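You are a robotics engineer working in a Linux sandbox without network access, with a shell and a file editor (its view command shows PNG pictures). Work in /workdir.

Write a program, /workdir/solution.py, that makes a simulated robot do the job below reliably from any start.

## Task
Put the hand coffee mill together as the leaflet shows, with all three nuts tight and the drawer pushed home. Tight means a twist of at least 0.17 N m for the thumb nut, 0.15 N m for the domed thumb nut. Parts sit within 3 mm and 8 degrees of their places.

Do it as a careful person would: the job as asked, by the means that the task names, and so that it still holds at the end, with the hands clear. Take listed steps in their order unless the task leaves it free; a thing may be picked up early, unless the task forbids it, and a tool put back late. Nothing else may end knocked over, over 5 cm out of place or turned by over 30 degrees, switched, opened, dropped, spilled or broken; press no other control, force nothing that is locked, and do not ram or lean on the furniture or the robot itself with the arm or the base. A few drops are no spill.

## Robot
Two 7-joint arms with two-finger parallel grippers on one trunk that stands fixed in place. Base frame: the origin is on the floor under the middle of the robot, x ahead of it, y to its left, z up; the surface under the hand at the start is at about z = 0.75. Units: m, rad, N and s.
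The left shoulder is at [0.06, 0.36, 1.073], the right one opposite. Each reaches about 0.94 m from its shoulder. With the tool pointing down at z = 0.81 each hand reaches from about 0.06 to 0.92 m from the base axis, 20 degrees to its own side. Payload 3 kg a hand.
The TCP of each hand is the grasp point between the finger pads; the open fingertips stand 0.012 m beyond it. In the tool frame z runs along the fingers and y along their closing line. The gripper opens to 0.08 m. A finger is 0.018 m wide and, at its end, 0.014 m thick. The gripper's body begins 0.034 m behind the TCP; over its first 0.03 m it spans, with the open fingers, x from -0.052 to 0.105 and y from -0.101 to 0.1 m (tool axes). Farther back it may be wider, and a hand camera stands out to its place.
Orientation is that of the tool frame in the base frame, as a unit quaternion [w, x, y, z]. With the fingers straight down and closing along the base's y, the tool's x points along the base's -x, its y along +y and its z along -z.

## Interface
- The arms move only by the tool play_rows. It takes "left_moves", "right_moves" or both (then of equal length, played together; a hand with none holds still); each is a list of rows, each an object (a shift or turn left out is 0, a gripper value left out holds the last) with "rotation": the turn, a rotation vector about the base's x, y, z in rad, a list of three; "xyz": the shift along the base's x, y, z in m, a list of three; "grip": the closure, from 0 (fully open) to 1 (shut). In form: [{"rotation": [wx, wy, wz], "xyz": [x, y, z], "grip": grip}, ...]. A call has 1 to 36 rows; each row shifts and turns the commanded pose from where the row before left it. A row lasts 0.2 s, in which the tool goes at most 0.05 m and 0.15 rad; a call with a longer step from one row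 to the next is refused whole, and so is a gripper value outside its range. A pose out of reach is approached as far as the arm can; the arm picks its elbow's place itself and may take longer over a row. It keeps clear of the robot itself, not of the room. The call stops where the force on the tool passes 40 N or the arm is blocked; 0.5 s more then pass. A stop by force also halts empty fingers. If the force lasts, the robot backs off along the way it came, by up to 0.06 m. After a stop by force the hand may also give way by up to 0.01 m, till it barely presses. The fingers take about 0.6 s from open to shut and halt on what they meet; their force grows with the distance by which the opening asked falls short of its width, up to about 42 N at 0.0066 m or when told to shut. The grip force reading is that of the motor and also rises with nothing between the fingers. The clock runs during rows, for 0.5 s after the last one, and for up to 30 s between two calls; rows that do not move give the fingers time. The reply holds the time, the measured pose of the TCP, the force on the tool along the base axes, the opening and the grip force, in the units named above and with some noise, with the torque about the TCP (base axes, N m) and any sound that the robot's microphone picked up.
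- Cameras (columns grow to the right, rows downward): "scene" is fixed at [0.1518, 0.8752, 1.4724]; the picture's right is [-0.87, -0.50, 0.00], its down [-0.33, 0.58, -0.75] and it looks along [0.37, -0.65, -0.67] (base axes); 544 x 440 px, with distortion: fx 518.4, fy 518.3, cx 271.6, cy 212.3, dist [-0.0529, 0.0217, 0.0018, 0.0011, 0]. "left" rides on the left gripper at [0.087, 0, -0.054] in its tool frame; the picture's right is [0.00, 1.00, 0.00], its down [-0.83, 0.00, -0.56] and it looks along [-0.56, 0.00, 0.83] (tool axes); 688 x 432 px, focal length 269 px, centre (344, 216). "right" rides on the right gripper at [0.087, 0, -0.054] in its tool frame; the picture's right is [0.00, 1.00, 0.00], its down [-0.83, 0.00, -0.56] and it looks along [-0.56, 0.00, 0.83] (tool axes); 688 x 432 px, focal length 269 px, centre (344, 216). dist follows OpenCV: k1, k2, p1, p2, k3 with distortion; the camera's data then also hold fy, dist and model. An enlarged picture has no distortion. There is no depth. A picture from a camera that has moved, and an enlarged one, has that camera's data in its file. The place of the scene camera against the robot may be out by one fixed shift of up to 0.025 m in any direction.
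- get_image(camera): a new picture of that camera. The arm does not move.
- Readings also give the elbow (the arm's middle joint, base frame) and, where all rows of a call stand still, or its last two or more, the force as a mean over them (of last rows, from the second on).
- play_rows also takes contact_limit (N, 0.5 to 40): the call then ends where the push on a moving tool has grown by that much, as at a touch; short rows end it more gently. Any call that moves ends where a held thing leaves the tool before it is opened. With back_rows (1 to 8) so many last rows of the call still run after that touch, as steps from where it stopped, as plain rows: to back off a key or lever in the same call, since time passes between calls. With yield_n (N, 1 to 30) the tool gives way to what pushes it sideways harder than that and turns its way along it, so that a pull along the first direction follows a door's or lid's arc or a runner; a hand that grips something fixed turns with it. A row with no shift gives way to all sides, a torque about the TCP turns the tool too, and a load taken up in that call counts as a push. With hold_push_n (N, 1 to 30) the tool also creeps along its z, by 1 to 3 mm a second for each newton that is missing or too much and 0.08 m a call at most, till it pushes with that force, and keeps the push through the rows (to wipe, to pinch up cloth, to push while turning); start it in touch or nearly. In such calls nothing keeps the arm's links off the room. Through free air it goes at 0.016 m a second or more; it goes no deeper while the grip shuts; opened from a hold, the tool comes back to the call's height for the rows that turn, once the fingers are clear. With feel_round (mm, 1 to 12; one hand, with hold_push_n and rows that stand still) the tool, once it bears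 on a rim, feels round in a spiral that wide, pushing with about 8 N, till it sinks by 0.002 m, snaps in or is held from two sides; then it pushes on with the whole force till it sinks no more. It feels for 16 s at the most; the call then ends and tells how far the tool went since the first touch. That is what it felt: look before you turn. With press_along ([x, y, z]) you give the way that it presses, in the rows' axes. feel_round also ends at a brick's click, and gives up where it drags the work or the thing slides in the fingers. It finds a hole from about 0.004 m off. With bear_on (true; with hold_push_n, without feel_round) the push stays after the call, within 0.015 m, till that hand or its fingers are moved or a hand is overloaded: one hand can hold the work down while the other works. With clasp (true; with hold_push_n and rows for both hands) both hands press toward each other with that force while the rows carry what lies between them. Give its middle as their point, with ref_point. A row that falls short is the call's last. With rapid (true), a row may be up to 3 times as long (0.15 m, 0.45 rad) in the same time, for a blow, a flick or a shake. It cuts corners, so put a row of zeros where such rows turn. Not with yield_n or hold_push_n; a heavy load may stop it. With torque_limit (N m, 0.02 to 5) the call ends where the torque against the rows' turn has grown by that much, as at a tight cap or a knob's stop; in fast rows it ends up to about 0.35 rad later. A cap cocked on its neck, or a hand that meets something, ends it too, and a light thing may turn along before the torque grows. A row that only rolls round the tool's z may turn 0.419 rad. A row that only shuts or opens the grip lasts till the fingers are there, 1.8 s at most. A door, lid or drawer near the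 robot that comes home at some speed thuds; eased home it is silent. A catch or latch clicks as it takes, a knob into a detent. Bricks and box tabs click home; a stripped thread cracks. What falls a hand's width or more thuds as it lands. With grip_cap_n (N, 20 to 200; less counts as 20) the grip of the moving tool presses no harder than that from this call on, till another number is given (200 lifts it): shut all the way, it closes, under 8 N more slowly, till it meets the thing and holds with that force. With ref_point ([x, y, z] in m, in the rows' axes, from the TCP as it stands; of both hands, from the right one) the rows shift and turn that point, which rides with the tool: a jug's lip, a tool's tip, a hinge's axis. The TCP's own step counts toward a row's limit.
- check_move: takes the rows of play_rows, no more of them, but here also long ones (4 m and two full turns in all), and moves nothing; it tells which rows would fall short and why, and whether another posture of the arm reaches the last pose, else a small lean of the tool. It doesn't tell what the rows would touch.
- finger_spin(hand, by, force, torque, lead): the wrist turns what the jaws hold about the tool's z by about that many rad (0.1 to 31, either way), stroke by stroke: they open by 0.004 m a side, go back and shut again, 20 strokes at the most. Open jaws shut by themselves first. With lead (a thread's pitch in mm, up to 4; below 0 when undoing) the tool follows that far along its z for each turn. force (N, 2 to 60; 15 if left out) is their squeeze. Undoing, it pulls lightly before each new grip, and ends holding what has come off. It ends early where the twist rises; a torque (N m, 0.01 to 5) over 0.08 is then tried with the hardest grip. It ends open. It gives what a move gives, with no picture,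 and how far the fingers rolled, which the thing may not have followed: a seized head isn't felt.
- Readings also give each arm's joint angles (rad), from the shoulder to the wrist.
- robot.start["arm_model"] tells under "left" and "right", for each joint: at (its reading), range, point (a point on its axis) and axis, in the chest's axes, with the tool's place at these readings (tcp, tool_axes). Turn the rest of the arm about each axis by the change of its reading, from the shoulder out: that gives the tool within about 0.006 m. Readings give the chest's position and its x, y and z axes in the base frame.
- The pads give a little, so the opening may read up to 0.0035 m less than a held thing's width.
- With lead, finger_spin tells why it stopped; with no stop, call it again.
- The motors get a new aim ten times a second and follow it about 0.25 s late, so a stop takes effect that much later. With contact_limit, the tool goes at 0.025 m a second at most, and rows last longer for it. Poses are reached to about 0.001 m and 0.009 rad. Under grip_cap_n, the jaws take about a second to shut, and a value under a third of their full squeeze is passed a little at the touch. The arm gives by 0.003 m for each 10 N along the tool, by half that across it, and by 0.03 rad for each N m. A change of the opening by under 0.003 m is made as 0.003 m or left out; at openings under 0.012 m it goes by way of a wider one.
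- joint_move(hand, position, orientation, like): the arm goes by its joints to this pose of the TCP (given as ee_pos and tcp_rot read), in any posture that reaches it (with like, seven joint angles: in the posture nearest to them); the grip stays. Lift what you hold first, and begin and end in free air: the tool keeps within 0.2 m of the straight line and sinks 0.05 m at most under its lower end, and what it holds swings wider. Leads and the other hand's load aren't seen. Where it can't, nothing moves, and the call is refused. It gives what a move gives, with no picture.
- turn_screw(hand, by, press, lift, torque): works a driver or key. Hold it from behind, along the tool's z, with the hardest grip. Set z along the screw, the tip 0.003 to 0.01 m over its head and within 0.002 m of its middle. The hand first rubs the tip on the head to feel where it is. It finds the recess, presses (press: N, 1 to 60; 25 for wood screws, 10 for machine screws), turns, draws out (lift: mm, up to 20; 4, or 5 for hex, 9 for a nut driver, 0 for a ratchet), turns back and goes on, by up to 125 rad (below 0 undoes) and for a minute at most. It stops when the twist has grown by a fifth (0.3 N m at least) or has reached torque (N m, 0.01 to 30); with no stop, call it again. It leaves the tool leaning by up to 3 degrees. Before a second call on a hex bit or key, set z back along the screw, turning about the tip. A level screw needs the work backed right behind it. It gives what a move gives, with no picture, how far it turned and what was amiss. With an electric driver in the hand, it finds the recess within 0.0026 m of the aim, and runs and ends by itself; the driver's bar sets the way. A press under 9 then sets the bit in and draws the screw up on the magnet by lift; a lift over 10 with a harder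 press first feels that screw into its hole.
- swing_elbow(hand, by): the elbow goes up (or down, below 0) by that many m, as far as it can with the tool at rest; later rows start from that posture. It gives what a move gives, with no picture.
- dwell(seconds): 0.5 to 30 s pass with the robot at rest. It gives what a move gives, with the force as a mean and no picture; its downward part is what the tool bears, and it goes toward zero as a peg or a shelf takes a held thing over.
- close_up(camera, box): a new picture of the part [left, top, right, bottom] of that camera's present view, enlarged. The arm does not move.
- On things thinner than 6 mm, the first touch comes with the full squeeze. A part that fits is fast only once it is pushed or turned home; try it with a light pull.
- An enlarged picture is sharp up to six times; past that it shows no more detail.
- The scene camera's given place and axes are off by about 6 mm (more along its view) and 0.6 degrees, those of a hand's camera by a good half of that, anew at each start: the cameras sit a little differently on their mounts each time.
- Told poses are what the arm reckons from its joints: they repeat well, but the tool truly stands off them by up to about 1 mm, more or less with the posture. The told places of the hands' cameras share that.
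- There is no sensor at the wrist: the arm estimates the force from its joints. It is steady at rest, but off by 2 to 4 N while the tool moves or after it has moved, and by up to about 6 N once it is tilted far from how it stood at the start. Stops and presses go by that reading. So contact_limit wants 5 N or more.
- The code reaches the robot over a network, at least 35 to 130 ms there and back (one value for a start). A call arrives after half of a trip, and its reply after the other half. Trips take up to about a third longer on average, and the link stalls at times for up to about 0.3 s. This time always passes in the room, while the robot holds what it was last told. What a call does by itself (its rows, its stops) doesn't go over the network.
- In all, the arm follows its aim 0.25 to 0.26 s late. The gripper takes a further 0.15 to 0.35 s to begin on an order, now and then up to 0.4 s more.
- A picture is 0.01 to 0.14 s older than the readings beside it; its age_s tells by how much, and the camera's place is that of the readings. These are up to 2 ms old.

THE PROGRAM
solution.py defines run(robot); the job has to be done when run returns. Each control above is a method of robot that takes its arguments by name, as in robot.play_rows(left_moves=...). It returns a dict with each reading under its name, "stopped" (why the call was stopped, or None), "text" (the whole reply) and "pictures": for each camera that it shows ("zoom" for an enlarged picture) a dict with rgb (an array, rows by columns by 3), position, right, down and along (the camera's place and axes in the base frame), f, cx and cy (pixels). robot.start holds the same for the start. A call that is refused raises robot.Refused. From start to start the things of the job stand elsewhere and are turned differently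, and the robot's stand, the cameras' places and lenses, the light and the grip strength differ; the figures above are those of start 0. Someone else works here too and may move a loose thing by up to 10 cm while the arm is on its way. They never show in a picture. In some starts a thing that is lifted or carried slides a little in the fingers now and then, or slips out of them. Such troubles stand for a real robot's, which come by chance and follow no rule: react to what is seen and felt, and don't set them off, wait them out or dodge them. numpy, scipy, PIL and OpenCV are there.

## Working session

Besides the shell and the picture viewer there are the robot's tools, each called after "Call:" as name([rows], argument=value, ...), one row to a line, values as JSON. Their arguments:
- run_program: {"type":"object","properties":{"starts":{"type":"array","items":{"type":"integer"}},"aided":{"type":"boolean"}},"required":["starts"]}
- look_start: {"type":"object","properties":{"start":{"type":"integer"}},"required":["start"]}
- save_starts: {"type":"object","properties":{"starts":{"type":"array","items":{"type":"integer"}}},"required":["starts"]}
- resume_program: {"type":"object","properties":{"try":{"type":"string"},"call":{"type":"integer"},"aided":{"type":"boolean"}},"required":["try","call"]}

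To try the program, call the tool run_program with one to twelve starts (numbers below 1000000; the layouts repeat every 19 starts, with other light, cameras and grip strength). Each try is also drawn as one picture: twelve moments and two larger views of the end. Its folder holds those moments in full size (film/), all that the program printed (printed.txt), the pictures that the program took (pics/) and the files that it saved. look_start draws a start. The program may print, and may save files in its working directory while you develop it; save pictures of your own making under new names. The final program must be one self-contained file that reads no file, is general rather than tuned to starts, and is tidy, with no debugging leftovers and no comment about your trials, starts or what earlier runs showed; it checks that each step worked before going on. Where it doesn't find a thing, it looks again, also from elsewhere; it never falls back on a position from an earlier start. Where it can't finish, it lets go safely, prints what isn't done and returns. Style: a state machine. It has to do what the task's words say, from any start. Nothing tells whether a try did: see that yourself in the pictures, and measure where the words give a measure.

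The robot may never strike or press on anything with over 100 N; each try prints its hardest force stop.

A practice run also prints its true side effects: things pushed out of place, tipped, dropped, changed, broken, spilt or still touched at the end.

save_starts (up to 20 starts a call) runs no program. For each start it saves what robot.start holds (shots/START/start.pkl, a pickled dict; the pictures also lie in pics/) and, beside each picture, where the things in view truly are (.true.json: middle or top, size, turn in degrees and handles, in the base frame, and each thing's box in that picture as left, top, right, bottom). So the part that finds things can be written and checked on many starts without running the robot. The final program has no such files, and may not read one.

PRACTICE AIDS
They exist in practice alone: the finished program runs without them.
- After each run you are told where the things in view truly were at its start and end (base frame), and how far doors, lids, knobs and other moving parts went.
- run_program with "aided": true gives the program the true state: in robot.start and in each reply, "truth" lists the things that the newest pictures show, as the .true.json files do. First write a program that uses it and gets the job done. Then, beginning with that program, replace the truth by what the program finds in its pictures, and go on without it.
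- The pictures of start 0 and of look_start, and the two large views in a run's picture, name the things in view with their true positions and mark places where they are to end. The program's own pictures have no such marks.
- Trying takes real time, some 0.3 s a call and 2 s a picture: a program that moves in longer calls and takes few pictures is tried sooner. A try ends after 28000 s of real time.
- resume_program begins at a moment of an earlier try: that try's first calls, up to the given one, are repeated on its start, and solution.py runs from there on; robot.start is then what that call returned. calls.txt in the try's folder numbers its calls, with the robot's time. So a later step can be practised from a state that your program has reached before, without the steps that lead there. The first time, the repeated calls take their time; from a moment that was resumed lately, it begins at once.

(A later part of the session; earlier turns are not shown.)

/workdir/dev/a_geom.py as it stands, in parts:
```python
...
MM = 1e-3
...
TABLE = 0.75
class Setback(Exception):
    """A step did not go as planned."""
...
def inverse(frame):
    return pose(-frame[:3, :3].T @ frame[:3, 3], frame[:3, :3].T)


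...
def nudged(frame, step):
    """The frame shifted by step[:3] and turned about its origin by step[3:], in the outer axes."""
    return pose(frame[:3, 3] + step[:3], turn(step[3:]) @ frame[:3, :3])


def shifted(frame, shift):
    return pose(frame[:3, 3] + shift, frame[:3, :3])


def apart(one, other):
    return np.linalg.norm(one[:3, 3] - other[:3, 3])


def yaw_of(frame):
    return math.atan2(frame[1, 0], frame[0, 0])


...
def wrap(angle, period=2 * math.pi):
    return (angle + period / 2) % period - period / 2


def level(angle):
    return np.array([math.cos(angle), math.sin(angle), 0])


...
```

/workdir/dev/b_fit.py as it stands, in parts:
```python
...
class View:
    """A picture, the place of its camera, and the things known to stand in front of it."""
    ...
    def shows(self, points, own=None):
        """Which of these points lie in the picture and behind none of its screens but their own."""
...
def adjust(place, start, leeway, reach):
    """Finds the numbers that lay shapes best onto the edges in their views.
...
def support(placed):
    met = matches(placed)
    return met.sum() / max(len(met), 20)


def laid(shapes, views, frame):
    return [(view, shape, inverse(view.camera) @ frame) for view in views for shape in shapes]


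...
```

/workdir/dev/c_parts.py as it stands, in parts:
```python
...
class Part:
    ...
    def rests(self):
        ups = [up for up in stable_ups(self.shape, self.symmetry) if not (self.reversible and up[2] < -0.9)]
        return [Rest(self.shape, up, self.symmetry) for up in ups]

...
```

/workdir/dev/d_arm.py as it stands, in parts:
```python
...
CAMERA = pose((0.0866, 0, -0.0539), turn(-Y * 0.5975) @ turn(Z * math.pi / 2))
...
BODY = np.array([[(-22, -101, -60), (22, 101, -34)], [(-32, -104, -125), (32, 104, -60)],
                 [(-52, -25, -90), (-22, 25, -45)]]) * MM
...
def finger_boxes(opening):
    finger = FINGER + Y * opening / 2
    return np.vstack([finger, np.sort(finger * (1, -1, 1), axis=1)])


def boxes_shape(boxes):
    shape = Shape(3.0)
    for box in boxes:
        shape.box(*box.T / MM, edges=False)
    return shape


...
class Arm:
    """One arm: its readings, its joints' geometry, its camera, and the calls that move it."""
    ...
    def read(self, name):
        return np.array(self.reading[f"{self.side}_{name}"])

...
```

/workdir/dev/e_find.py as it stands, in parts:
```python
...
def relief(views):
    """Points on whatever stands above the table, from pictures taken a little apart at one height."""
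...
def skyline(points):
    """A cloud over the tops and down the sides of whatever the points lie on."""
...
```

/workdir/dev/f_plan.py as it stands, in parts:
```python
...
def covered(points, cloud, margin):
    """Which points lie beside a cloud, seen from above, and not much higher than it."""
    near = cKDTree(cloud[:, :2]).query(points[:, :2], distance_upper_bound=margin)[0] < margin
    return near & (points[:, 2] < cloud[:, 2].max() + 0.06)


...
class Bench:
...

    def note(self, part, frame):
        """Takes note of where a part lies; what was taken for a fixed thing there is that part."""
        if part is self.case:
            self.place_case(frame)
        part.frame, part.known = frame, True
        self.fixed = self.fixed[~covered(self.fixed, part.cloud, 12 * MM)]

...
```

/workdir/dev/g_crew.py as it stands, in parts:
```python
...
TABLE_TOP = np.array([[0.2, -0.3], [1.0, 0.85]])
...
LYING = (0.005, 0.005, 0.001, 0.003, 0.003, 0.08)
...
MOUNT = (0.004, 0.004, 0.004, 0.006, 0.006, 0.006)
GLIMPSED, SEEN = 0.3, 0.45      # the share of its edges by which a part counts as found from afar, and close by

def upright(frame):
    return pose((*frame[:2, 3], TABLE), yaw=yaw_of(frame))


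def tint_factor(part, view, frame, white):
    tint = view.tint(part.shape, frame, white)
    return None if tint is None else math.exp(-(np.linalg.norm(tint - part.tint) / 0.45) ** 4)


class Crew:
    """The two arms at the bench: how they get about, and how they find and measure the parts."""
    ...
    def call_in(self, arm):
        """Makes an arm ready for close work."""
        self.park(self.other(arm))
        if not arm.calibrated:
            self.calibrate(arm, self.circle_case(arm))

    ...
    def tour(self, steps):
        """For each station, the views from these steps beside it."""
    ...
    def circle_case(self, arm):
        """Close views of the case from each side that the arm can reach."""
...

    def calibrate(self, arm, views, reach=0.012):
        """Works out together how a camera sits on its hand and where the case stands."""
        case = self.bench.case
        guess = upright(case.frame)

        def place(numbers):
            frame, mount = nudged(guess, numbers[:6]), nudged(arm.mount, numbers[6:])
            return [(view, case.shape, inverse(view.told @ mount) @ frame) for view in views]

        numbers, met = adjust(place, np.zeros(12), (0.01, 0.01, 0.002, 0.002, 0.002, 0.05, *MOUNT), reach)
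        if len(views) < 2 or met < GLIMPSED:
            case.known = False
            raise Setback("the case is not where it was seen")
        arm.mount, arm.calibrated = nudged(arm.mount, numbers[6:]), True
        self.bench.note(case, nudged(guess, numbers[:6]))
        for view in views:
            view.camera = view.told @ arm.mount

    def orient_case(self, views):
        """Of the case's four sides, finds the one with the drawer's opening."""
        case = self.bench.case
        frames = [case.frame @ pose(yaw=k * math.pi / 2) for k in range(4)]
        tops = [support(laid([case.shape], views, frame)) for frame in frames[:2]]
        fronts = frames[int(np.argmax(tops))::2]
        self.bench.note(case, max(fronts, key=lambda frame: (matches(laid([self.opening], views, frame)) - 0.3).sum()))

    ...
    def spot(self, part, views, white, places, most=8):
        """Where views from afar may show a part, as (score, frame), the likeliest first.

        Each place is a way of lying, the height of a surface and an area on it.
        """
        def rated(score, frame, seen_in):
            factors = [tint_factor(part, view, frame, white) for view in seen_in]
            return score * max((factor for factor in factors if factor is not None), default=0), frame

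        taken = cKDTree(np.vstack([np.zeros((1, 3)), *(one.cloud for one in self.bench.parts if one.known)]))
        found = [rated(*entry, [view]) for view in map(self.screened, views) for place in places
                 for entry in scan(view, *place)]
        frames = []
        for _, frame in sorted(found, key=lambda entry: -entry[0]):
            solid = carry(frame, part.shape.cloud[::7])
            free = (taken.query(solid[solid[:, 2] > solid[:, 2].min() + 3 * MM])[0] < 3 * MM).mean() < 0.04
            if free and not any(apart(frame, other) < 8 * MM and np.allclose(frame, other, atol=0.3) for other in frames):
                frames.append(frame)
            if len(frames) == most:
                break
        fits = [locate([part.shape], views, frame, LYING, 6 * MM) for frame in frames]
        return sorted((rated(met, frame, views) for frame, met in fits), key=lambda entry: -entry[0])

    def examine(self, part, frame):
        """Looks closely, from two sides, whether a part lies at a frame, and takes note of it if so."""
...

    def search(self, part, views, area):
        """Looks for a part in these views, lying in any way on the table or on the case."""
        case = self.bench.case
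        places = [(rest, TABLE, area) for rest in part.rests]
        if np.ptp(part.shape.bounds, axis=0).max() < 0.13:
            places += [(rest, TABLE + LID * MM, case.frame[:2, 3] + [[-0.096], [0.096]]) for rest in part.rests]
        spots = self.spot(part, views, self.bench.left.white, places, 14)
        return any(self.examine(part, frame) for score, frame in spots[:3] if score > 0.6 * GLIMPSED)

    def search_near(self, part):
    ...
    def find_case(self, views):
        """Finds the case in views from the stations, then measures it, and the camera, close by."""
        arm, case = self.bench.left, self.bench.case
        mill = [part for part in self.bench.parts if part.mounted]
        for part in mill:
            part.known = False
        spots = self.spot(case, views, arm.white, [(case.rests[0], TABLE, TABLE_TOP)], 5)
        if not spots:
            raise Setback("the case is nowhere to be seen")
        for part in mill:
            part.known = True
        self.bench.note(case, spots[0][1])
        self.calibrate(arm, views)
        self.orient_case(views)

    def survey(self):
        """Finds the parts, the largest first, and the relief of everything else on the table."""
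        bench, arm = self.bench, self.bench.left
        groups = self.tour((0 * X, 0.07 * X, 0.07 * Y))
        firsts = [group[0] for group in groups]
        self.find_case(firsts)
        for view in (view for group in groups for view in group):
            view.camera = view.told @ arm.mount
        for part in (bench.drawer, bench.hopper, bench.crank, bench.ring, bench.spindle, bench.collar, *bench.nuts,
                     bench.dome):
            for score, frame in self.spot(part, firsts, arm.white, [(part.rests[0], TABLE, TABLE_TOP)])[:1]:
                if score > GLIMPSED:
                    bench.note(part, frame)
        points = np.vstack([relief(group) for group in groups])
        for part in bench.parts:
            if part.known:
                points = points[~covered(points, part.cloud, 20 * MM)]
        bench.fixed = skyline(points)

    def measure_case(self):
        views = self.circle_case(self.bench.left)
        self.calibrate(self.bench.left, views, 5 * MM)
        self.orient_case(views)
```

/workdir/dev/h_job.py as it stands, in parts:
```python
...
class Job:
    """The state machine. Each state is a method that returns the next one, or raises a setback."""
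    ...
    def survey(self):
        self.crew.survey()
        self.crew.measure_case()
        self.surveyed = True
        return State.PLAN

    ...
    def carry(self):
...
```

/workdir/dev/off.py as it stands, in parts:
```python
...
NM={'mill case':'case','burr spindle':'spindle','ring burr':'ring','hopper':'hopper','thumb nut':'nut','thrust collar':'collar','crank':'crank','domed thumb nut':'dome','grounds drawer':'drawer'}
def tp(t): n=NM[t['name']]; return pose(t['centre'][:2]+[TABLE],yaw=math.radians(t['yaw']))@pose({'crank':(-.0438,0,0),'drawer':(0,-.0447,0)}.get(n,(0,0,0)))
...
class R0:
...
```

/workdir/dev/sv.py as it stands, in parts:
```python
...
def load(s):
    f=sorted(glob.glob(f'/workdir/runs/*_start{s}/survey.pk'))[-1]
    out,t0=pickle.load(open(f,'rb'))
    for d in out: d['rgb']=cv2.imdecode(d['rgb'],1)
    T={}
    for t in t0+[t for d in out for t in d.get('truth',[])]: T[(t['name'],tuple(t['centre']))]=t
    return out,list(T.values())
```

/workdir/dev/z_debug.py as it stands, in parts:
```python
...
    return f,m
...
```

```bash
        for beyond in (1, 3, 6, None):
            place = self.place_of(arm, drawer, (0.003, 0.003, 0.002, 0.02, 0.02, 0.02))
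            if place is not None and place[1, 3] > home - 1 * MM:
                drawer.done = True
                self.come_out()
                return State.PLAN
            if beyond:
                tool = bench.case.frame @ grip
                arm.feel(shifted(tool, -way * beyond * MM), 20)
                arm.go(shifted(tool, way * 25 * MM))
                drawer.frame = bench.case.frame @ shifted(drawer.entry, Y * drawer.rest_of_way * MM)
        raise Setback("the drawer does not go home")

    # ---- getting free

    def recover(self):
        crew, bench = self.crew, self.bench
        if crew.hold and crew.hold.arm.opening < 0.4 * crew.hold.width:
            self.lose_hold()
        self.come_out()
        hold = crew.hold
        if hold is None:
            return State.PLAN
        cloud = np.vstack([bench.cloud(hold.part), bench.case.cloud[:0 if hold.part is bench.case else None]])
        here = hold.part.middle(hold.arm.tool @ inverse(hold.grip))
        spots = [here[:2], *bench.free_spots(here, cloud)]
        for goal, _ in bench.set_downs(hold, spots, cloud, heading_of(hold.arm.tool)):
            self.move = Move(hold, goal, False)
            return State.CARRY
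        self.move = Move(hold, hold.arm.tool @ inverse(hold.grip), False)
        return State.SET_DOWN

    def leave(self):
        hold, self.crew.hold = self.crew.hold, None
        for arm in self.bench.arms:
            with suppress(Setback):
                if hold and hold.arm is arm:
                    arm.feel(shifted(arm.tool, Z * (TABLE + 15 * MM - arm.tool[2, 3])))
                    arm.grip(min(arm.opening + TO_TAKE, SPAN))
                self.crew.park(arm)
        undone = [part.name for part in self.bench.parts if not part.done]
        print(f"Not done: {', '.join(undone)}." if undone else "The mill is put together.")
        return State.END


def run(robot):
    Job(robot).run()
E
sed -i 's/^from dataclasses import dataclass/from contextlib import suppress\nfrom dataclasses import dataclass/' dev/a_geom.py
cat > dev/z_debug.py <<'E'


# ---- development only
import pickle, time, traceback, sys
_LOG=open('log.txt','w',buffering=1); _N=[0]; _T=[0.0]; _C=[0]; _J=[None]; _TAG=['']
def log(*a): print('%6.1f c%d'%(_T[0],_C[0]),*a,file=_LOG)
def fmt(T): return '[%.1f %.1f %.1f] y%.1f t%.1f'%(*(T[:3,3]/MM),math.degrees(yaw_of(T)),math.degrees(tilt_of(T)))
def _draw(placed,tag):
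    ims={}
    for view,shape,rel in placed:
        if id(view) not in ims: ims[id(view)]=(255*(view.rgb[:,:,::-1]/255.)**0.7).astype(np.uint8).copy()
        im=ims[id(view)]; t=Trace(view,shape,rel,0.6*MM)
        if len(t.points):
            m=t.likeness(np.zeros(len(t.points)),0.2*MM)[0].max(1)
            for (u,v),k in zip(t.pixels,m): cv2.circle(im,(int(u*16),int(v*16)),12,(0,255,0) if k>0.4 else (0,0,255),-1,cv2.LINE_AA,4)
    for k,im in enumerate(ims.values()): cv2.imwrite('d%03d_%s%d.jpg'%(_N[0],tag,k),im,[1,80])
    _N[0]+=1
def _name(shape):
    j=_J[0]; return next((p.name.split()[0] for p in j.bench.parts if p.shape is shape),'square')
_locate=locate
def locate(shapes,views,guess,leeway,reach):
    f,m=_locate(shapes,views,guess,leeway,reach); who=sys._getframe(1).f_code.co_name
    if who not in('spot','<listcomp>','sight_square'):
        b=_J[0].bench; n=_name(shapes[0]); rel=inverse(b.case.frame)@f
        log('   fit d%03d'%_N[0],who,n,'met %.2f'%m,'d',((f[:3,3]-guess[:3,3])/MM).round(1),np.degrees(turn_between(guess,f)).round(1),fmt(f) if n=='case' or np.linalg.norm(rel[:2,3])>.2 else 'rel '+fmt(rel))
        _draw(laid(shapes,views,f),n)
    elif who=='sight_square': _J[0]._sq=(views,shapes); _J[0]._sqm=getattr(_J[0],'_sqm',[])[-3:]+[round(m,2)]
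    return f,m
def _after(cls,name,fn):
    old=getattr(cls,name)
    def new(self,*a,**k):
        r=old(self,*a,**k); fn(self,r,*a,**k); return r
    setattr(cls,name,new)
def _sq(c,r,arm):
    f=c.bench.spindle.frame@pose(Z*SQUARE*MM); log('   square d%03d'%_N[0],_J[0]._sqm,fmt(inverse(c.bench.case.frame)@f)); _draw(laid(_J[0]._sq[1],_J[0]._sq[0],f),'square')
_after(Crew,'sight_square',_sq)
def _spot(c,r,part,views,white,*a):
    log('   spot',part.name,' | '.join('%.2f %s'%(s,fmt(f)) for s,f in r[:3]),'tint',[np.round(t,2).tolist() for t in [v.tint(part.shape,r[0][1],white) for v in views] if t is not None][:2] if r else '')
_after(Crew,'spot',_spot)
def _cal(c,r,arm,views,*a):
    P=laid([c.bench.case.shape],views,c.bench.case.frame)
    log('   calib',arm.side,(arm.mount[:3,3]/MM).round(2),turn_between(np.eye(4),arm.mount).round(4),'met %.2f'%support(P),fmt(c.bench.case.frame))
_after(Crew,'calibrate',_cal)
def _ori(c,r,views):
    f=c.bench.case.frame; F=[f@pose(yaw=k*math.pi/2) for k in range(4)]
    log('   orient',fmt(f),'tops',[round(support(laid([c.bench.case.shape],views,g)),2) for g in F[:2]],'fronts',[round((matches(laid([c.opening],views,g))-.3).sum()) for g in F])
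_after(Crew,'orient_case',_ori)
_after(Arm,'feel',lambda a,r,t,*x:log('   feel short %.1f'%(r/MM),'F',a.reading[a.side+'_ft_force'],'side',((a.tool[:3,3]-t[:3,3])/MM).round(1)))
_after(Arm,'grip',lambda a,r,o:log('   grip %.1f'%(a.opening/MM)))
_call=Arm.call
def call(self,name,**k):
    _C[0]+=1; t0=_T[0]
    try: r=getattr(self.robot,name)(**k)
    except self.robot.Refused as e: log('   REFUSED',name,e); raise Setback(f'{name} was refused: {e}')
    _T[0]=r.get('t',_T[0])
    if r.get('stopped') or name in('joint_move','swing_elbow','finger_spin'): log('   call',name,'%.1fs'%(_T[0]-t0),r.get('stopped'),r.get('fingers rolled',''),'q',np.round(r.get(self.side+'_joint angles',[]),2).tolist())
    if f'{self.side}_ee_pos' in r: self.reading=r
    if 'left the tool' in (r.get('stopped') or ''): raise Dropped('the part slipped out of the fingers')
    return r
Arm.call=call
def _wrap(name):
    old=getattr(Job,name)
    def new(self):
        t0=time.process_time(); m=self.move
        log(name.upper(),self.step.name)
        _save(self,name)
        try: r=old(self)
        except Setback as e: log('  SETBACK',e); raise
        if name=='plan' and r is State.GRASP:
            m=self.move; t=m.hold.part.frame@m.hold.grip; g=m.goal@m.hold.grip
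            log('  move',m.hold.arm.side,m.hold.part.name,'at',fmt(m.hold.part.frame),'h%.1f>%.1f lean %.2f>%.2f'%(heading_of(t),heading_of(g),math.atan2(t[2,0],-t[2,2]),math.atan2(g[2,0],-g[2,2])),'fit' if m.fitting else 'to '+fmt(m.goal),'cpu %.1f'%(time.process_time()-t0))
        return r
    setattr(Job,name,new)
def _save(j,name):
    if name=='plan':
        b=j.bench
        pickle.dump(dict(fixed=b.fixed,parts=[(p.frame,p.known,p.mounted,p.done,p.spoilt) for p in b.parts],arms=[(a.mount,a.calibrated,{k:v for k,v in a.reading.items() if k not in('pictures','truth')}) for a in b.arms],start={k:v for k,v in j._start.items()} if _C[0]<150 else None),open('st%03d.pk'%_C[0],'wb'))
for _s in State:
    if _s is not State.END: _wrap(_s.name.lower())
def run(robot):
    j=_J[0]=Job(robot); j._start=robot.start
    try: j.run()
    except Exception: log(traceback.format_exc()); print(traceback.format_exc()[-600:])
    log('END cpu %.0f'%time.process_time())
E
cat > dev/build.sh <<'E'
#!/bin/sh
cd /workdir/dev && cat a_geom.py b_fit.py e_find.py c_parts.py d_arm.py f_plan.py g_crew.py h_job.py $1 > ../solution.py && python3 -m py_compile ../solution.py && rm -rf ../__pycache__
E
chmod +x dev/build.sh; dev/build.sh z_debug.py; sed -i "s/'a_geom b_fit e_find c_parts d_arm f_plan'/'a_geom b_fit e_find c_parts d_arm f_plan g_crew h_job'/" dev/off.py
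export OMP_NUM_THREADS=1; (timeout 550 python3 dev/t5.py 0 1 2 3 4 5 6 7 8 9 > /tmp/a.txt &  timeout 550 python3 dev/t5.py 10 11 12 13 14 15 16 17 18 > /tmp/b.txt; wait); cat /tmp/a.txt /tmp/b.txt | sed 's/ 750.0//g; s/ tilt 0.00//g' | grep -v "drawer.*fit\|== layout"
```

```text
  reloc l case h-0.0>0.2 lean 0.00 to [622.0 269.0] yaw 13.0 6.9s
  reloc l case h-3.0>3.0 lean 0.00 to [702.0 206.0] yaw 172.0 18.6s
   crank l crank h-2.4>-2.4 lean 0.00 to [523.6 316.2] yaw 175.0 2.1s
   ring burr l ring b h-1.3>-1.3 lean 0.00 to [500.0 460.0] yaw 15.0 6.2s
   drawer r drawer h0.6>0.6 lean -0.30 to [463.4 -45.6] yaw -55.0 0.7s
  reloc l case h-1.5>-1.2 lean 0.00 to [664.0 232.0] yaw -70.0 6.8s
   ring burr l ring b h-1.1>-1.1 lean 0.00 to [420.0 540.0] yaw -1.0 2.5s
   crank l crank h-3.0>-3.0 lean 0.00 to [683.8 43.6] yaw -95.0 3.7s
  reloc l case h1.0>-0.3 lean 0.00 to [695.0 293.0] yaw -18.0 4.1s
   ring burr l ring b h0.6>0.6 lean 0.00 to [620.0 560.0] yaw -161.0 4.6s
  reloc l case h-0.5>0.0 lean 0.00 to [587.0 328.0] yaw -178.0 2.7s
  reloc l case h3.0>-3.0 lean 0.00 to [637.0 263.0] yaw -171.0 2.6s
   drawer l drawer h-2.6>-1.0 lean 0.00 to [404.3 122.5] yaw 33.0 1.8s
  reloc l case h-1.6>-0.5 lean 0.00 to [634.0 305.0] yaw -31.0 7.1s
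   first thumb nut l crank h-1.3>-1.3 lean 0.55 to [337.5 169.4] yaw 14.0 2.9s
  reloc l case h-3.1>-2.8 lean 0.00 to [623.0 280.0] yaw -160.0 3.4s
   drawer l drawer h-2.4>-2.9 lean 0.00 to [436.1 51.5] yaw -79.0 2.2s
  reloc l case h3.1>-2.6 lean 0.00 to [693.0 198.0] yaw -150.0 6.5s
   ring burr l ring b h0.5>0.5 lean 0.00 to [380.0 160.0] yaw -14.0 2.2s
   ring burr r ring b h2.1>2.9 lean 0.80 fit 0.5s
  reloc l case h1.2>0.6 lean 0.00 to [477.0 320.0] yaw 36.0 4.1s
  reloc l case h-1.6>-0.0 lean 0.00 to [674.0 265.0] yaw -1.0 6.0s
   ring burr l ring b h-0.4>0.6 lean 0.00 to [480.0 280.0] yaw 110.0 2.4s
   drawer l drawer h2.8>2.8 lean 0.00 to [538.0 35.3] yaw -110.0 1.9s
  reloc l case h-1.5>-1.3 lean 0.00 to [662.0 209.0] yaw -73.0 3.0s
   ring burr r ring b h-0.4>-0.4 lean 0.00 to [380.0 200.0] yaw 159.0 7.3s
   domed nut r domed  h-0.1>0.8 lean -0.30 fit 1.7s
  reloc l case h-1.6>-0.5 lean 0.00 to [663.0 360.0] yaw -30.0 16.0s
   crank l crank h-1.0>-1.0 lean 0.55 to [462.3 408.7] yaw 165.0 1.3s
  reloc l case h0.2>-0.3 lean 0.00 to [500.0 75.0] yaw -20.0 4.4s
   drawer l drawer h-1.2>-0.1 lean 0.00 to [655.5 244.7] yaw -96.0 0.8s
  reloc l case h1.3>0.0 lean 0.00 to [623.0 303.0] yaw 1.0 5.9s
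   crank l crank h0.3>-0.2 lean 0.00 to [391.6 397.0] yaw 79.0 2.1s
  reloc l case h-1.5>-1.0 lean 0.00 to [630.0 372.0] yaw -55.0 3.4s
  reloc l case h3.1>3.1 lean 0.00 to [696.0 163.0] yaw 180.0 5.9s
   crank r crank h-2.9>-2.9 lean 0.30 to [438.8 158.3] yaw -61.0 1.5s
   drawer l drawer h-2.4>-2.9 lean 0.00 to [476.3 -49.3] yaw -78.0 1.1s
```

```bash
cd /workdir && cat > dev/t6.py <<'E'
exec(open('/workdir/dev/off.py').read())
def plot(pts,T=()):
    im=np.full((480,700,3),40,np.uint8); k=500
    pts=np.vstack([pts+(a,b,0) for a in(0,.002,.004) for b in (0,.002,.004)])
    pts=pts[np.argsort(pts[:,2])]; u=((.9-pts[:,1])*k).astype(int); v=((1.12-pts[:,0])*k).astype(int); ok=(u>=0)&(u<700)&(v>=0)&(v<480)
    h=pts[:,2]-TABLE; col=cv2.applyColorMap(np.clip(h/.2*255,0,255).astype(np.uint8)[:,None],cv2.COLORMAP_JET)[:,0]; col[h<.008]=110
    im[v[ok],u[ok]]=col[ok]
    for t in T:
        c=t['centre']; a=math.radians(t['yaw']); w,d=t['size'][:2]
        q=np.array([((.9-(c[1]+math.sin(a)*x*w/2+math.cos(a)*y*d/2))*k,(1.12-(c[0]+math.cos(a)*x*w/2-math.sin(a)*y*d/2))*k) for x,y in((1,1),(1,-1),(-1,-1),(-1,1))]).astype(int)
        cv2.polylines(im,[q],True,(255,255,255),1)
    return im
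ims=[]
for st in map(int,sys.argv[2:]):
    P,T=sv.load(st); c=Crew(R0(st%19)); b=c.bench
    def mk(d):
        v=View(d); v.screens=[(boxes_shape([*finger_boxes(.08), BODY[0]]),v.told@inverse(CAMERA))]; return v
    G=[[mk(d) for d in P[i:i+3]] for i in(0,3,6,9)]; c.tour=lambda s:G; b.left.white=G[0][0].white
    t0=time.time(); c.survey(); out='%d %.0fs %d:'%(st,time.time()-t0,len(b.fixed))
    for p in b.parts:
        if not p.known: out+=' %s MISSING'%p.name; continue
        t=min((t for t in T if t['name'] in NM and NM[t['name']]==('nut' if p in b.nuts else [n for n in NM.values() if getattr(b,n,0) is p][0])),key=lambda t:apart(tp(t),p.frame))
        out+=' %s %.1f/%.0f'%(p.name[:3],apart(tp(t),p.frame)/MM,math.degrees(wrap(yaw_of(p.frame)-yaw_of(tp(t)),2*math.pi/(p.symmetry if p is not b.case else 1))))
    print(out,flush=True); ims.append(plot(b.fixed,T))
cv2.imwrite(sys.argv[1],np.hstack(ims))
E
export OMP_NUM_THREADS=1; python3 dev/t6.py /tmp/a.png 32 33 34 & python3 dev/t6.py /tmp/b.png 35 36 38; wait; python3 -c "
import cv2,numpy as np; cv2.imwrite('/workdir/m1.png',np.vstack([cv2.imread('/tmp/a.png'),cv2.imread('/tmp/b.png')]))"
```

```text
35 23s 10529: cas 4.4/-1 spi 4.1/-1 rin 2.9/-2 hop 3.0/0 fir 6.9/2 sec 4.6/0 col 4.0/2 cra 6.3/-1 dom 312.4/-6 dra 3.9/-1
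32 24s 9732: cas 1.3/180 spi 827.2/3 rin 0.9/1 hop 1.9/0 fir 1.4/-0 sec 0.8/-4 col 1.0/-7 cra 0.7/0 dom 1.1/4 dra 0.4/-0
36 23s 11294: cas 1.7/180 spi 1.3/5 rin 1.8/1 hop 1.7/-0 fir 1.8/-2 sec 2.0/0 col 2.2/-3 cra 2.1/-0 dom 413.7/7 dra 2.0/0
33 23s 11116: cas 1.9/-0 spi 1.8/2 rin 1.9/-1 hop 1.5/1 fir 1.9/3 sec 1.5/-5 col 2.0/-5 cra 2.9/-0 dom 538.6/1 dra 2.4/0
38 22s 9644: cas 1.2/0 spi 1.8/6 rin 1.1/20 hop 1.4/-0 fir 1.0/3 sec 2.0/2 col 0.4/-7 cra 0.3/1 dom 2.8/2 dra 1.2/0
34 22s 10424: cas 0.5/-180 spi 1.2/6 rin 0.9/0 hop 0.9/0 fir 0.5/1 sec 1.2/3 col 0.9/3 cra 0.6/0 dom 561.6/-3 dra 0.2/-0
```

View /workdir/m1.png

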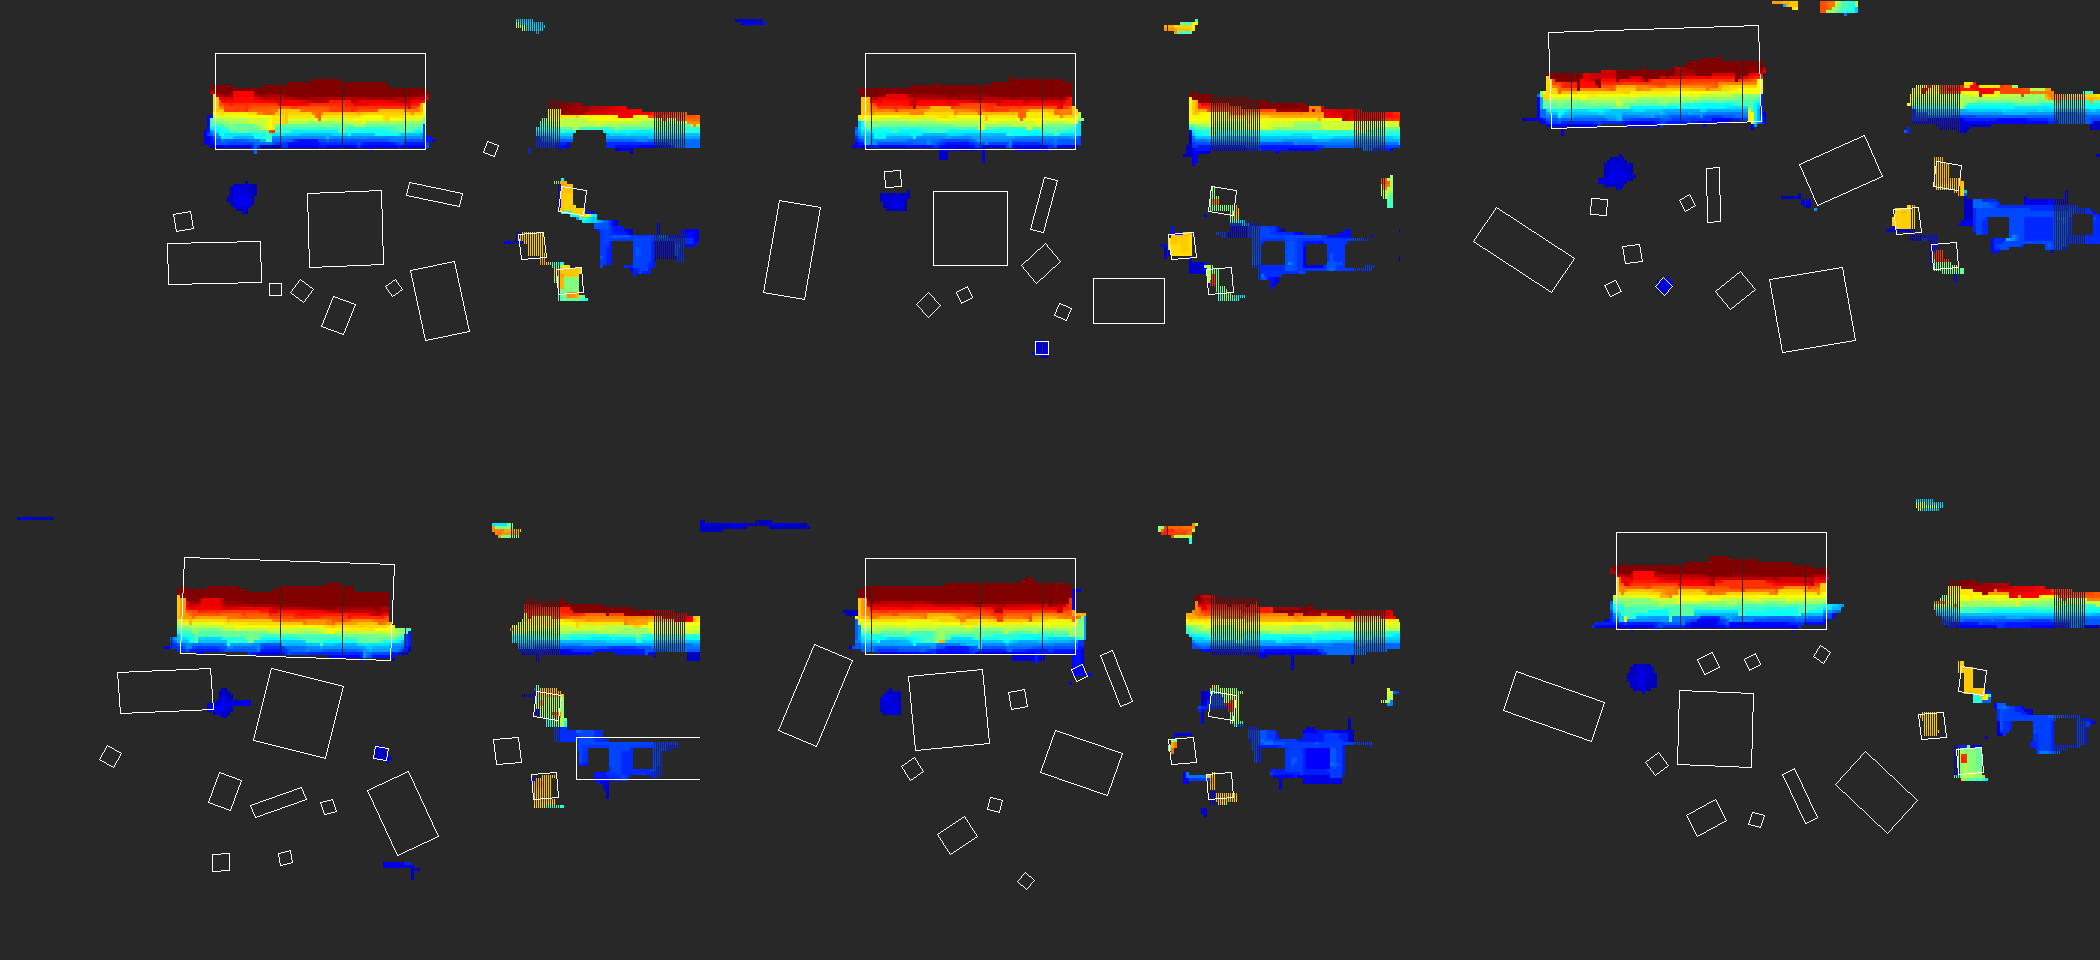

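```bash
cd /workdir && python3 - <<'E'
s=open('dev/t6.py').read()
s=s.replace("    t0=time.time(); c.survey()","""    old=c.spot
    def spot(part,*a):
        r=old(part,*a); nm='nut' if part in b.nuts else [n for n in NM.values() if getattr(b,n,0) is part][0]
        print('    ',st,nm,' '.join('%.2f%s'%(s,'*' if any(apart(tp(t),f)<.012 for t in T if NM.get(t['name'])==nm) else '(%.2f,%.2f)'%tuple(f[:2,3])) for s,f in r[:4])); return r
    c.spot=spot
    t0=time.time(); c.survey()""")
open('dev/t6.py','w').write(s)
E
export OMP_NUM_THREADS=1; python3 dev/t6.py /tmp/a.png 32 33 34 >/tmp/a.txt & python3 dev/t6.py /tmp/b.png 35 36 38 > /tmp/b.txt; wait; cat /tmp/a.txt /tmp/b.txt | grep "^  " | sort -k2,2 -s
```

```text
     32 case 0.39* 0.32* 0.23(0.54,0.54) 0.21(0.71,0.20)
     33 case 0.42* 0.32(0.66,0.39) 0.31* 0.29(0.54,0.53)
     34 case 0.54* 0.29(0.49,0.12) 0.24(0.58,0.49) 0.23(0.58,0.41)
     35 case 0.32* 0.27(0.65,0.49) 0.26(0.62,0.50) 0.24(0.65,0.35)
     36 case 0.36* 0.23(0.50,0.54) 0.22(0.71,0.40) 0.19(0.64,0.35)
     38 case 0.46* 0.46* 0.33(0.62,0.31) 0.30(0.54,0.46)
     32 collar 0.69* 0.28(1.00,0.25) 0.12(0.59,0.47) 0.05(0.99,0.42)
     33 collar 0.59* 0.08(0.99,0.39) 0.07(0.48,0.47) 0.04(0.85,0.52)
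     34 collar 0.68* 0.02(0.89,0.55) 0.02(0.54,0.48) 0.01(0.92,0.25)
     35 collar 0.65* 0.28(0.92,0.33) 0.15(0.67,0.45) 0.02(0.92,0.23)
     36 collar 0.57* 0.17(0.93,0.39) 0.01(0.92,0.27) 0.01(0.47,0.31)
     38 collar 0.68* 0.40(0.99,0.25) 0.21(0.99,0.42) 0.05(0.85,0.42)
     32 crank 0.70* 0.39(0.99,-0.28) 0.38(0.83,0.46) 0.37(0.83,0.29)
     33 crank 0.63* 0.46(0.62,0.45) 0.39(0.82,0.46) 0.38(0.82,0.25)
     34 crank 0.68* 0.40(0.87,0.41) 0.38(0.87,0.59) 0.37(0.87,0.52)
     35 crank 0.54* 0.38(0.78,0.53) 0.37(0.77,0.42) 0.36(0.78,0.54)
     36 crank 0.65* 0.46(0.79,-0.32) 0.41(0.69,0.05) 0.34(0.77,-0.18)
     38 crank 0.79* 0.43(0.59,0.35) 0.42(0.55,0.35) 0.40(0.82,0.46)
     32 dome 0.61* 0.44* 0.40(0.63,-0.24) 0.38(0.67,0.53)
     33 dome 0.71(0.75,-0.21) 0.56* 0.54(0.58,-0.20) 0.41(0.67,-0.10)
     34 dome 0.71(0.70,-0.17) 0.53* 0.51(0.65,-0.27) 0.46(0.60,-0.27)
     35 dome 0.47(0.61,-0.17) 0.44* 0.42* 0.38(0.51,-0.28)
     36 dome 0.53(0.51,-0.21) 0.53(0.69,-0.21) 0.42(0.61,-0.10) 0.42(0.56,-0.10)
     38 dome 0.52* 0.44* 0.42(0.63,-0.24) 0.40(0.99,0.14)
     32 drawer 0.62* 0.47(0.58,0.03) 0.33(0.48,-0.02) 0.26(0.62,-0.19)
     33 drawer 0.64* 0.46(0.52,-0.02) 0.35(0.52,-0.06) 0.30(0.58,0.57)
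     34 drawer 0.66* 0.43(0.75,0.08) 0.29(0.55,0.52) 0.27(0.55,0.42)
     35 drawer 0.46* 0.38* 0.38(0.39,0.07) 0.37(0.39,0.06)
     36 drawer 0.63* 0.30(0.45,0.57) 0.25(0.53,0.57) 0.24(0.52,0.57)
     38 drawer 0.77* 0.54(0.45,-0.10) 0.29(0.51,-0.01) 0.27(0.49,0.48)
     32 hopper 0.63* 0.48* 0.29* 0.01(0.87,0.28)
     33 hopper 0.57* 0.45* 0.31* 0.00(0.73,0.51)
     34 hopper 0.61* 0.21(0.63,0.65) 0.00(0.91,0.25) 0.00(0.92,0.41)
     35 hopper 0.60* 0.39* 0.04(0.81,0.35) 0.01(0.80,0.33)
     36 hopper 0.62* 0.35(0.67,0.68) 0.00(0.81,0.38) 0.00(0.81,0.38)
     38 hopper 0.70* 0.00(0.85,0.30) 0.00(0.55,0.39) 0.00(0.72,0.41)
     32 nut 0.66* 0.64* 0.34(0.60,0.47) 0.30(0.59,0.47)
     32 nut 0.64* 0.34(0.60,0.47) 0.30(0.59,0.47) 0.24(0.98,0.14)
     33 nut 0.68* 0.66* 0.37(0.63,-0.10) 0.23(0.98,0.27)
     33 nut 0.66* 0.37(0.63,-0.10) 0.23(0.98,0.27) 0.10(0.67,-0.10)
     34 nut 0.72* 0.66* 0.47(0.70,-0.17) 0.31(0.69,-0.15)
     34 nut 0.66* 0.47(0.70,-0.17) 0.31(0.69,-0.15) 0.03(0.60,-0.27)
     35 nut 0.54* 0.44* 0.38(0.98,0.42) 0.30(0.80,0.18)
     35 nut 0.44* 0.38(0.98,0.42) 0.30(0.80,0.18) 0.21(0.61,-0.17)
     36 nut 0.68* 0.67* 0.19(0.97,0.47) 0.16(0.91,0.27)
     36 nut 0.67* 0.19(0.97,0.47) 0.16(0.91,0.27) 0.13(0.56,-0.10)
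     38 nut 0.72* 0.72* 0.35(0.88,0.13) 0.32(0.86,0.11)
     38 nut 0.72* 0.35(0.88,0.13) 0.32(0.86,0.11) 0.31(0.87,0.15)
     32 ring 0.54* 0.29(0.63,-0.22) 0.26(0.72,0.41) 0.24(0.72,0.40)
     33 ring 0.53* 0.47* 0.27(0.63,-0.09) 0.27(0.72,0.51)
     34 ring 0.65* 0.58* 0.40(0.80,-0.25) 0.35(0.69,-0.15)
     35 ring 0.52* 0.48* 0.44* 0.32(0.60,-0.15)
     36 ring 0.56* 0.50* 0.35(0.68,-0.19) 0.33(0.51,-0.19)
     38 ring 0.63* 0.62* 0.31(0.63,-0.21) 0.27(0.63,-0.15)
     32 spindle 0.34(0.83,-0.28) 0.30(0.61,-0.19) 0.30(0.99,0.06) 0.27(0.94,0.06)
     33 spindle 0.58* 0.33(0.61,-0.08) 0.30(0.87,-0.30) 0.25(0.83,0.56)
     34 spindle 0.50* 0.30(0.91,-0.30) 0.30* 0.27(0.50,0.08)
     35 spindle 0.54* 0.42(0.79,-0.25) 0.37(0.60,-0.12) 0.33(0.64,-0.18)
     36 spindle 0.54* 0.38(1.00,-0.04) 0.32(0.51,-0.20) 0.26(0.60,-0.07)
     38 spindle 0.61* 0.45(0.84,-0.29) 0.34(0.75,0.29) 0.31(0.96,0.46)
```

```bash
cd /workdir && python3 - <<'E'
s=open('dev/g_crew.py').read()
old=s[s.index("    def calibrate("):s.index("    def orient_case(")]
new='''    def calibrate(self, arm, views, guesses, reach=0.012):
        """Works out together how a camera sits on its hand and where the case stands, near one of some guesses."""
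        case = self.bench.case

        def fit(guess):
            def place(numbers):
                frame, mount = nudged(guess, numbers[:6]), nudged(arm.mount, numbers[6:])
                return [(view, case.shape, inverse(view.told @ mount) @ frame) for view in views]

            numbers, met = adjust(place, np.zeros(12), (0.01, 0.01, 0.002, 0.002, 0.002, 0.05, *MOUNT), reach)
            return met, nudged(guess, numbers[:6]), nudged(arm.mount, numbers[6:])

        fits = [fit(upright(guess)) for guess in guesses if len(views) > 1]
        met, frame, mount = max(fits, key=lambda entry: entry[0], default=(0, None, None))
        if met < GLIMPSED:
            case.known = False
            raise Setback("the case is not to be seen")
        arm.mount, arm.calibrated = mount, True
        self.bench.note(case, frame)
        for view in views:
            view.camera = view.told @ mount

'''
s=s.replace(old,new)
s=s.replace("self.calibrate(arm, self.circle_case(arm))","self.calibrate(arm, self.circle_case(arm), [self.bench.case.frame])")
s=s.replace("self.calibrate(self.bench.left, views, 5 * MM)","self.calibrate(self.bench.left, views, [self.bench.case.frame], 6 * MM)")
s=s.replace('''        if not spots:
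            raise Setback("the case is nowhere to be seen")
        for part in mill:
            part.known = True
        self.bench.note(case, spots[0][1])
        self.calibrate(arm, views)
        self.orient_case(views)
''','''        for part in mill:
            part.known = True
        self.calibrate(arm, views, [frame for _, frame in spots[:3]])
        self.orient_case(views)
''')
s=s.replace('''        fits = [locate([part.shape], views, frame, LYING, 6 * MM) for frame in frames]
        return sorted((rated(met, frame, views) for frame, met in fits), key=lambda entry: -entry[0])
''','''        fits = [locate([part.shape], views, frame, LYING, 6 * MM)[0] for frame in frames]
        return sorted((rated(distinctness(part.shape, views, frame), frame, views) for frame in fits),
                      key=lambda entry: -entry[0])
''')
s=s.replace('''def tint_factor(''','''def distinctness(shape, views, frame):
    """How much better the views bear out a shape at a frame than just beside it; one view alone counts for less."""
    beside = [support(laid([shape], views, shifted(frame, 5 * MM * level(angle)))) for angle in (0.4, 2.5, 4.6)]
    showing = sum(view.shows(carry(frame, shape.points[::9])).mean() > 0.3 for view in views)
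    return (support(laid([shape], views, frame)) - np.mean(beside)) * min(showing / 2, 1)


def tint_factor(''')
old=s[s.index("    def survey(self):"):s.index("    def measure_case(")]
new='''    def survey(self):
        """Finds the parts, the largest first, and the relief of everything else on the table."""
        bench, arm = self.bench, self.bench.left
        groups = self.tour((0 * X, 0.07 * X, 0.07 * Y))
        firsts = [group[0] for group in groups]
        self.find_case(firsts)
        self.measure_case()
        for view in (view for group in groups for view in group):
            view.camera = view.told @ arm.mount
        points = np.vstack([relief(group) for group in groups])
        bench.raise_skyline(points)
        for part in (bench.drawer, bench.hopper, bench.crank, bench.ring, bench.spindle, bench.collar, *bench.nuts,
                     bench.dome):
            spots = self.spot(part, firsts, arm.white, [(part.rests[0], TABLE, TABLE_TOP)])
            if spots and spots[0][0] > DISTINCT:
                bench.note(part, spots[0][1])
            elif not self.confirm(part, spots):
                part.frame = None
        bench.raise_skyline(points)

'''
s=s.replace(old,new)
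s=s.replace('''        spots = self.spot(part, views, self.bench.left.white, places, 14)
        return any(self.examine(part, frame) for score, frame in spots[:3] if score > 0.6 * GLIMPSED)
''','''        return self.confirm(part, self.spot(part, views, self.bench.left.white, places, 14))
''')
s=s.replace('''    def search(self, part''','''    def confirm(self, part, spots):
        return any(self.examine(part, frame) for score, frame in spots[:3] if score > DISTINCT / 3)

    def search(self, part''')
s=s.replace("GLIMPSED, SEEN =","DISTINCT = 0.35                 # see distinctness\nGLIMPSED, SEEN =")
open('dev/g_crew.py','w').write(s)
s=open('dev/f_plan.py').read()
s=s.replace('''    def note(self''','''    def raise_skyline(self, points):
        """Takes those points of a relief for fixed things that lie on no known part."""
        for part in self.parts:
            if part.known:
                points = points[~covered(points, part.cloud, 20 * MM)]
        self.fixed = skyline(points)

    def note(self''')
open('dev/f_plan.py','w').write(s)
s=open('dev/h_job.py').read()
s=s.replace("        self.crew.survey()\n        self.crew.measure_case()\n","        self.crew.survey()\n")
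open('dev/h_job.py','w').write(s)
s=open('dev/z_debug.py').read()
s=s.replace("_call=Arm.call\n","""_call=Arm.call
def _tour(c,r,steps):
    if len(steps)>1: pickle.dump(([[dict(rgb=cv2.imencode('.png',v.rgb)[1],told=v.told,f=v.f,centre=v.centre) for v in g] for g in r],_J[0]._start.get('truth')),open('tour.pk','wb'))
_after(Crew,'tour',_tour)
""")
s=s.replace("start={k:v for k,v in j._start.items()} if _C[0]<150 else None)","start=None)").replace("    j=_J[0]=Job(robot); j._start=robot.start\n","    j=_J[0]=Job(robot); j._start=robot.start; pickle.dump(robot.start,open('start.pk','wb'))\n")
open('dev/z_debug.py','w').write(s)
s=open('dev/t6.py').read()
s=s.replace("c.spot=spot","c.spot=spot; c.measure_case=lambda:0; c.examine=lambda *a:False")
open('dev/t6.py','w').write(s)
E
export OMP_NUM_THREADS=1; python3 dev/t6.py /tmp/a.png 32 33 34 >/tmp/a.txt & python3 dev/t6.py /tmp/b.png 35 36 38 > /tmp/b.txt; wait; cat /tmp/a.txt /tmp/b.txt | grep "^  " | sort -k2,2 -s | cut -c5-62 | paste - - ; grep -hv "^  " /tmp/a.txt /tmp/b.txt; dev/build.sh z_debug.py
```

```text
 32 case 0.17* 0.12* 0.08(0.54,0.54) 0.04(0.71,0.20)	 33 case 0.20* 0.12(0.66,0.39) 0.12(0.54,0.53) 0.09(0.71,-
 34 case 0.35* 0.15(0.49,0.12) 0.09(0.58,0.49) 0.09(0.58,0	 35 case 0.08* 0.06(0.62,0.50) 0.05(0.65,0.49) 0.05(0.65,0
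 36 case 0.18* 0.12(0.50,0.54) 0.07(0.71,0.40) 0.06(0.64,0	 38 case 0.22* 0.22* 0.11(0.62,0.31) 0.10(0.54,0.46)
 32 collar 0.47* 0.08(1.00,0.25) 0.02(0.99,0.42) 0.01(0.68	 33 collar 0.38* 0.03(0.99,0.39) 0.03(0.48,0.47) 0.01(0.85
 34 collar 0.47* 0.02(0.61,0.43) 0.01(0.89,0.55) 0.00(0.77	 35 collar 0.22* 0.08(0.92,0.33) 0.04(0.67,0.45) 0.01(0.69
 36 collar 0.37* 0.06(0.93,0.39) 0.00(0.92,0.27) 0.00(0.47	 38 collar 0.46* 0.14(0.99,0.25) 0.08(0.99,0.42) 0.03(0.85
 32 crank 0.46* 0.20(0.65,0.35) 0.19(0.99,-0.28) 0.16(0.83	 33 crank 0.43* 0.27(0.62,0.45) 0.19(0.58,0.45) 0.16(0.82,
 34 crank 0.44* 0.17(0.87,0.41) 0.17(0.87,0.52) 0.17(0.87,	 35 crank 0.29* 0.11(0.78,0.53) 0.11(0.78,0.54) 0.09(0.78,
 36 crank 0.39* 0.16(0.69,0.05) 0.14(0.77,-0.18) 0.13(0.59	 38 crank 0.50* 0.16(0.59,0.35) 0.13(0.55,0.35) 0.13(0.86,
 32 dome 0.35* 0.19* 0.18(0.67,-0.22) 0.18(0.63,-0.24)	 33 dome 0.31* 0.28(0.58,-0.20) 0.21(0.75,-0.21) 0.18(0.67
 34 dome 0.46(0.70,-0.17) 0.26(0.65,-0.27) 0.21(0.60,-0.27	 35 dome 0.21(0.61,-0.17) 0.20(0.46,0.38) 0.20(0.49,0.30) 
 36 dome 0.29(0.51,-0.21) 0.25(0.61,-0.10) 0.20(0.56,-0.10	 38 dome 0.29* 0.22(0.99,-0.02) 0.17(0.99,0.14) 0.17(0.63,
 32 drawer 0.34* 0.17(0.58,0.03) 0.14(0.48,-0.02) 0.08(0.6	 33 drawer 0.36* 0.13(0.52,-0.06) 0.11(0.52,-0.02) 0.09(0.
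 34 drawer 0.43* 0.22(0.75,0.08) 0.10(0.55,0.52) 0.08(0.55	 35 drawer 0.15* 0.13* 0.09(0.39,0.06) 0.09(0.39,0.07)
 36 drawer 0.36* 0.14(0.45,0.57) 0.10(0.53,0.57) 0.08(0.53	 38 drawer 0.49* 0.28(0.45,-0.10) 0.07(0.49,0.48) 0.05(0.5
 32 hopper 0.32* 0.21* 0.03* 0.00(0.87,0.28)	 33 hopper 0.29* 0.19* 0.05* 0.00(0.73,0.51)
 34 hopper 0.35* 0.03(0.63,0.65) 0.00(0.92,0.41) 0.00(0.91	 35 hopper 0.28* 0.07* 0.01(0.81,0.35) 0.00(0.80,0.33)
 36 hopper 0.35* 0.14(0.67,0.68) 0.00(0.81,0.38) 0.00(0.81	 38 hopper 0.40* 0.00(0.55,0.39) 0.00(0.72,0.41) 0.00(0.66
 32 nut 0.46* 0.41* 0.12(0.98,0.14) 0.11(0.59,0.47)	 32 nut 0.41* 0.12(0.98,0.14) 0.11(0.59,0.47) 0.08(0.60,0.
 33 nut 0.48* 0.46* 0.13(0.63,-0.10) 0.10(0.62,0.74)	 33 nut 0.46* 0.13(0.63,-0.10) 0.10(0.62,0.74) 0.09(0.63,0
 34 nut 0.47* 0.46* 0.25(0.70,-0.17) 0.14(0.66,0.71)	 34 nut 0.46* 0.25(0.70,-0.17) 0.14(0.66,0.71) 0.07(0.69,-
 35 nut 0.29* 0.22* 0.16(0.98,0.42) 0.11(0.72,0.58)	 35 nut 0.29* 0.22* 0.16(0.98,0.42) 0.11(0.72,0.58)
 36 nut 0.48* 0.46* 0.10(0.97,0.47) 0.09(0.69,0.69)	 36 nut 0.46* 0.10(0.97,0.47) 0.09(0.69,0.69) 0.06(0.56,-0
 38 nut 0.54* 0.50* 0.15(0.98,0.14) 0.12(0.88,0.13)	 38 nut 0.50* 0.15(0.98,0.14) 0.12(0.88,0.13) 0.06(0.87,0.
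 32 ring 0.29* 0.09(0.72,0.41) 0.06(0.72,0.40) 0.05(0.71,0	 33 ring 0.28* 0.22* 0.08(0.72,0.51) 0.07(0.72,0.51)
 34 ring 0.37* 0.29* 0.08(0.77,0.46) 0.07(0.76,0.46)	 35 ring 0.20* 0.16* 0.15* 0.08(0.60,-0.15)
 36 ring 0.30* 0.24* 0.10(0.68,-0.19) 0.07(0.51,-0.19)	 38 ring 0.33* 0.31* 0.06(0.72,0.41) 0.05(0.45,0.27)
 32 spindle 0.12(0.99,0.06) 0.12(0.94,0.06) 0.10(0.98,0.47	 33 spindle 0.31* 0.08(0.61,-0.08) 0.07(0.90,0.12) 0.07(0.
 34 spindle 0.25* 0.11(0.70,0.09) 0.05* 0.05(0.58,0.13)	 35 spindle 0.32* 0.09(0.60,-0.12) 0.09(0.60,-0.10) 0.09(0
 36 spindle 0.32* 0.19(1.00,-0.04) 0.12(0.51,-0.20) 0.09(1	 38 spindle 0.35* 0.14(0.96,0.46) 0.12(0.94,0.06) 0.11(0.7
32 27s 10917: cas 1.3/180 spindle MISSING ring burr MISSING hopper MISSING fir 0.8/-4 sec 1.4/-0 col 1.0/-7 cra 0.7/0 domed nut MISSING drawer MISSING
33 27s 11636: cas 1.9/-0 spindle MISSING ring burr MISSING hopper MISSING fir 1.5/-5 sec 1.9/3 col 2.0/-5 cra 2.9/-0 domed nut MISSING dra 2.4/0
34 27s 10945: cas 0.5/-180 spindle MISSING rin 0.9/0 hopper MISSING fir 0.5/1 sec 1.2/3 col 0.9/3 cra 0.6/0 dom 561.6/-3 dra 0.2/-0
35 26s 12179: cas 4.4/-1 spindle MISSING ring burr MISSING hopper MISSING first thumb nut MISSING second thumb nut MISSING collar MISSING crank MISSING domed nut MISSING drawer MISSING
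36 27s 11802: cas 1.7/180 spindle MISSING ring burr MISSING hopper MISSING fir 1.8/-2 sec 2.0/0 col 2.2/-3 cra 2.1/-0 domed nut MISSING dra 2.0/0
38 25s 9894: cas 1.2/0 spi 1.8/6 ring burr MISSING hop 1.4/-0 fir 1.0/3 sec 2.0/2 col 0.4/-7 cra 0.3/1 domed nut MISSING dra 1.2/0
```

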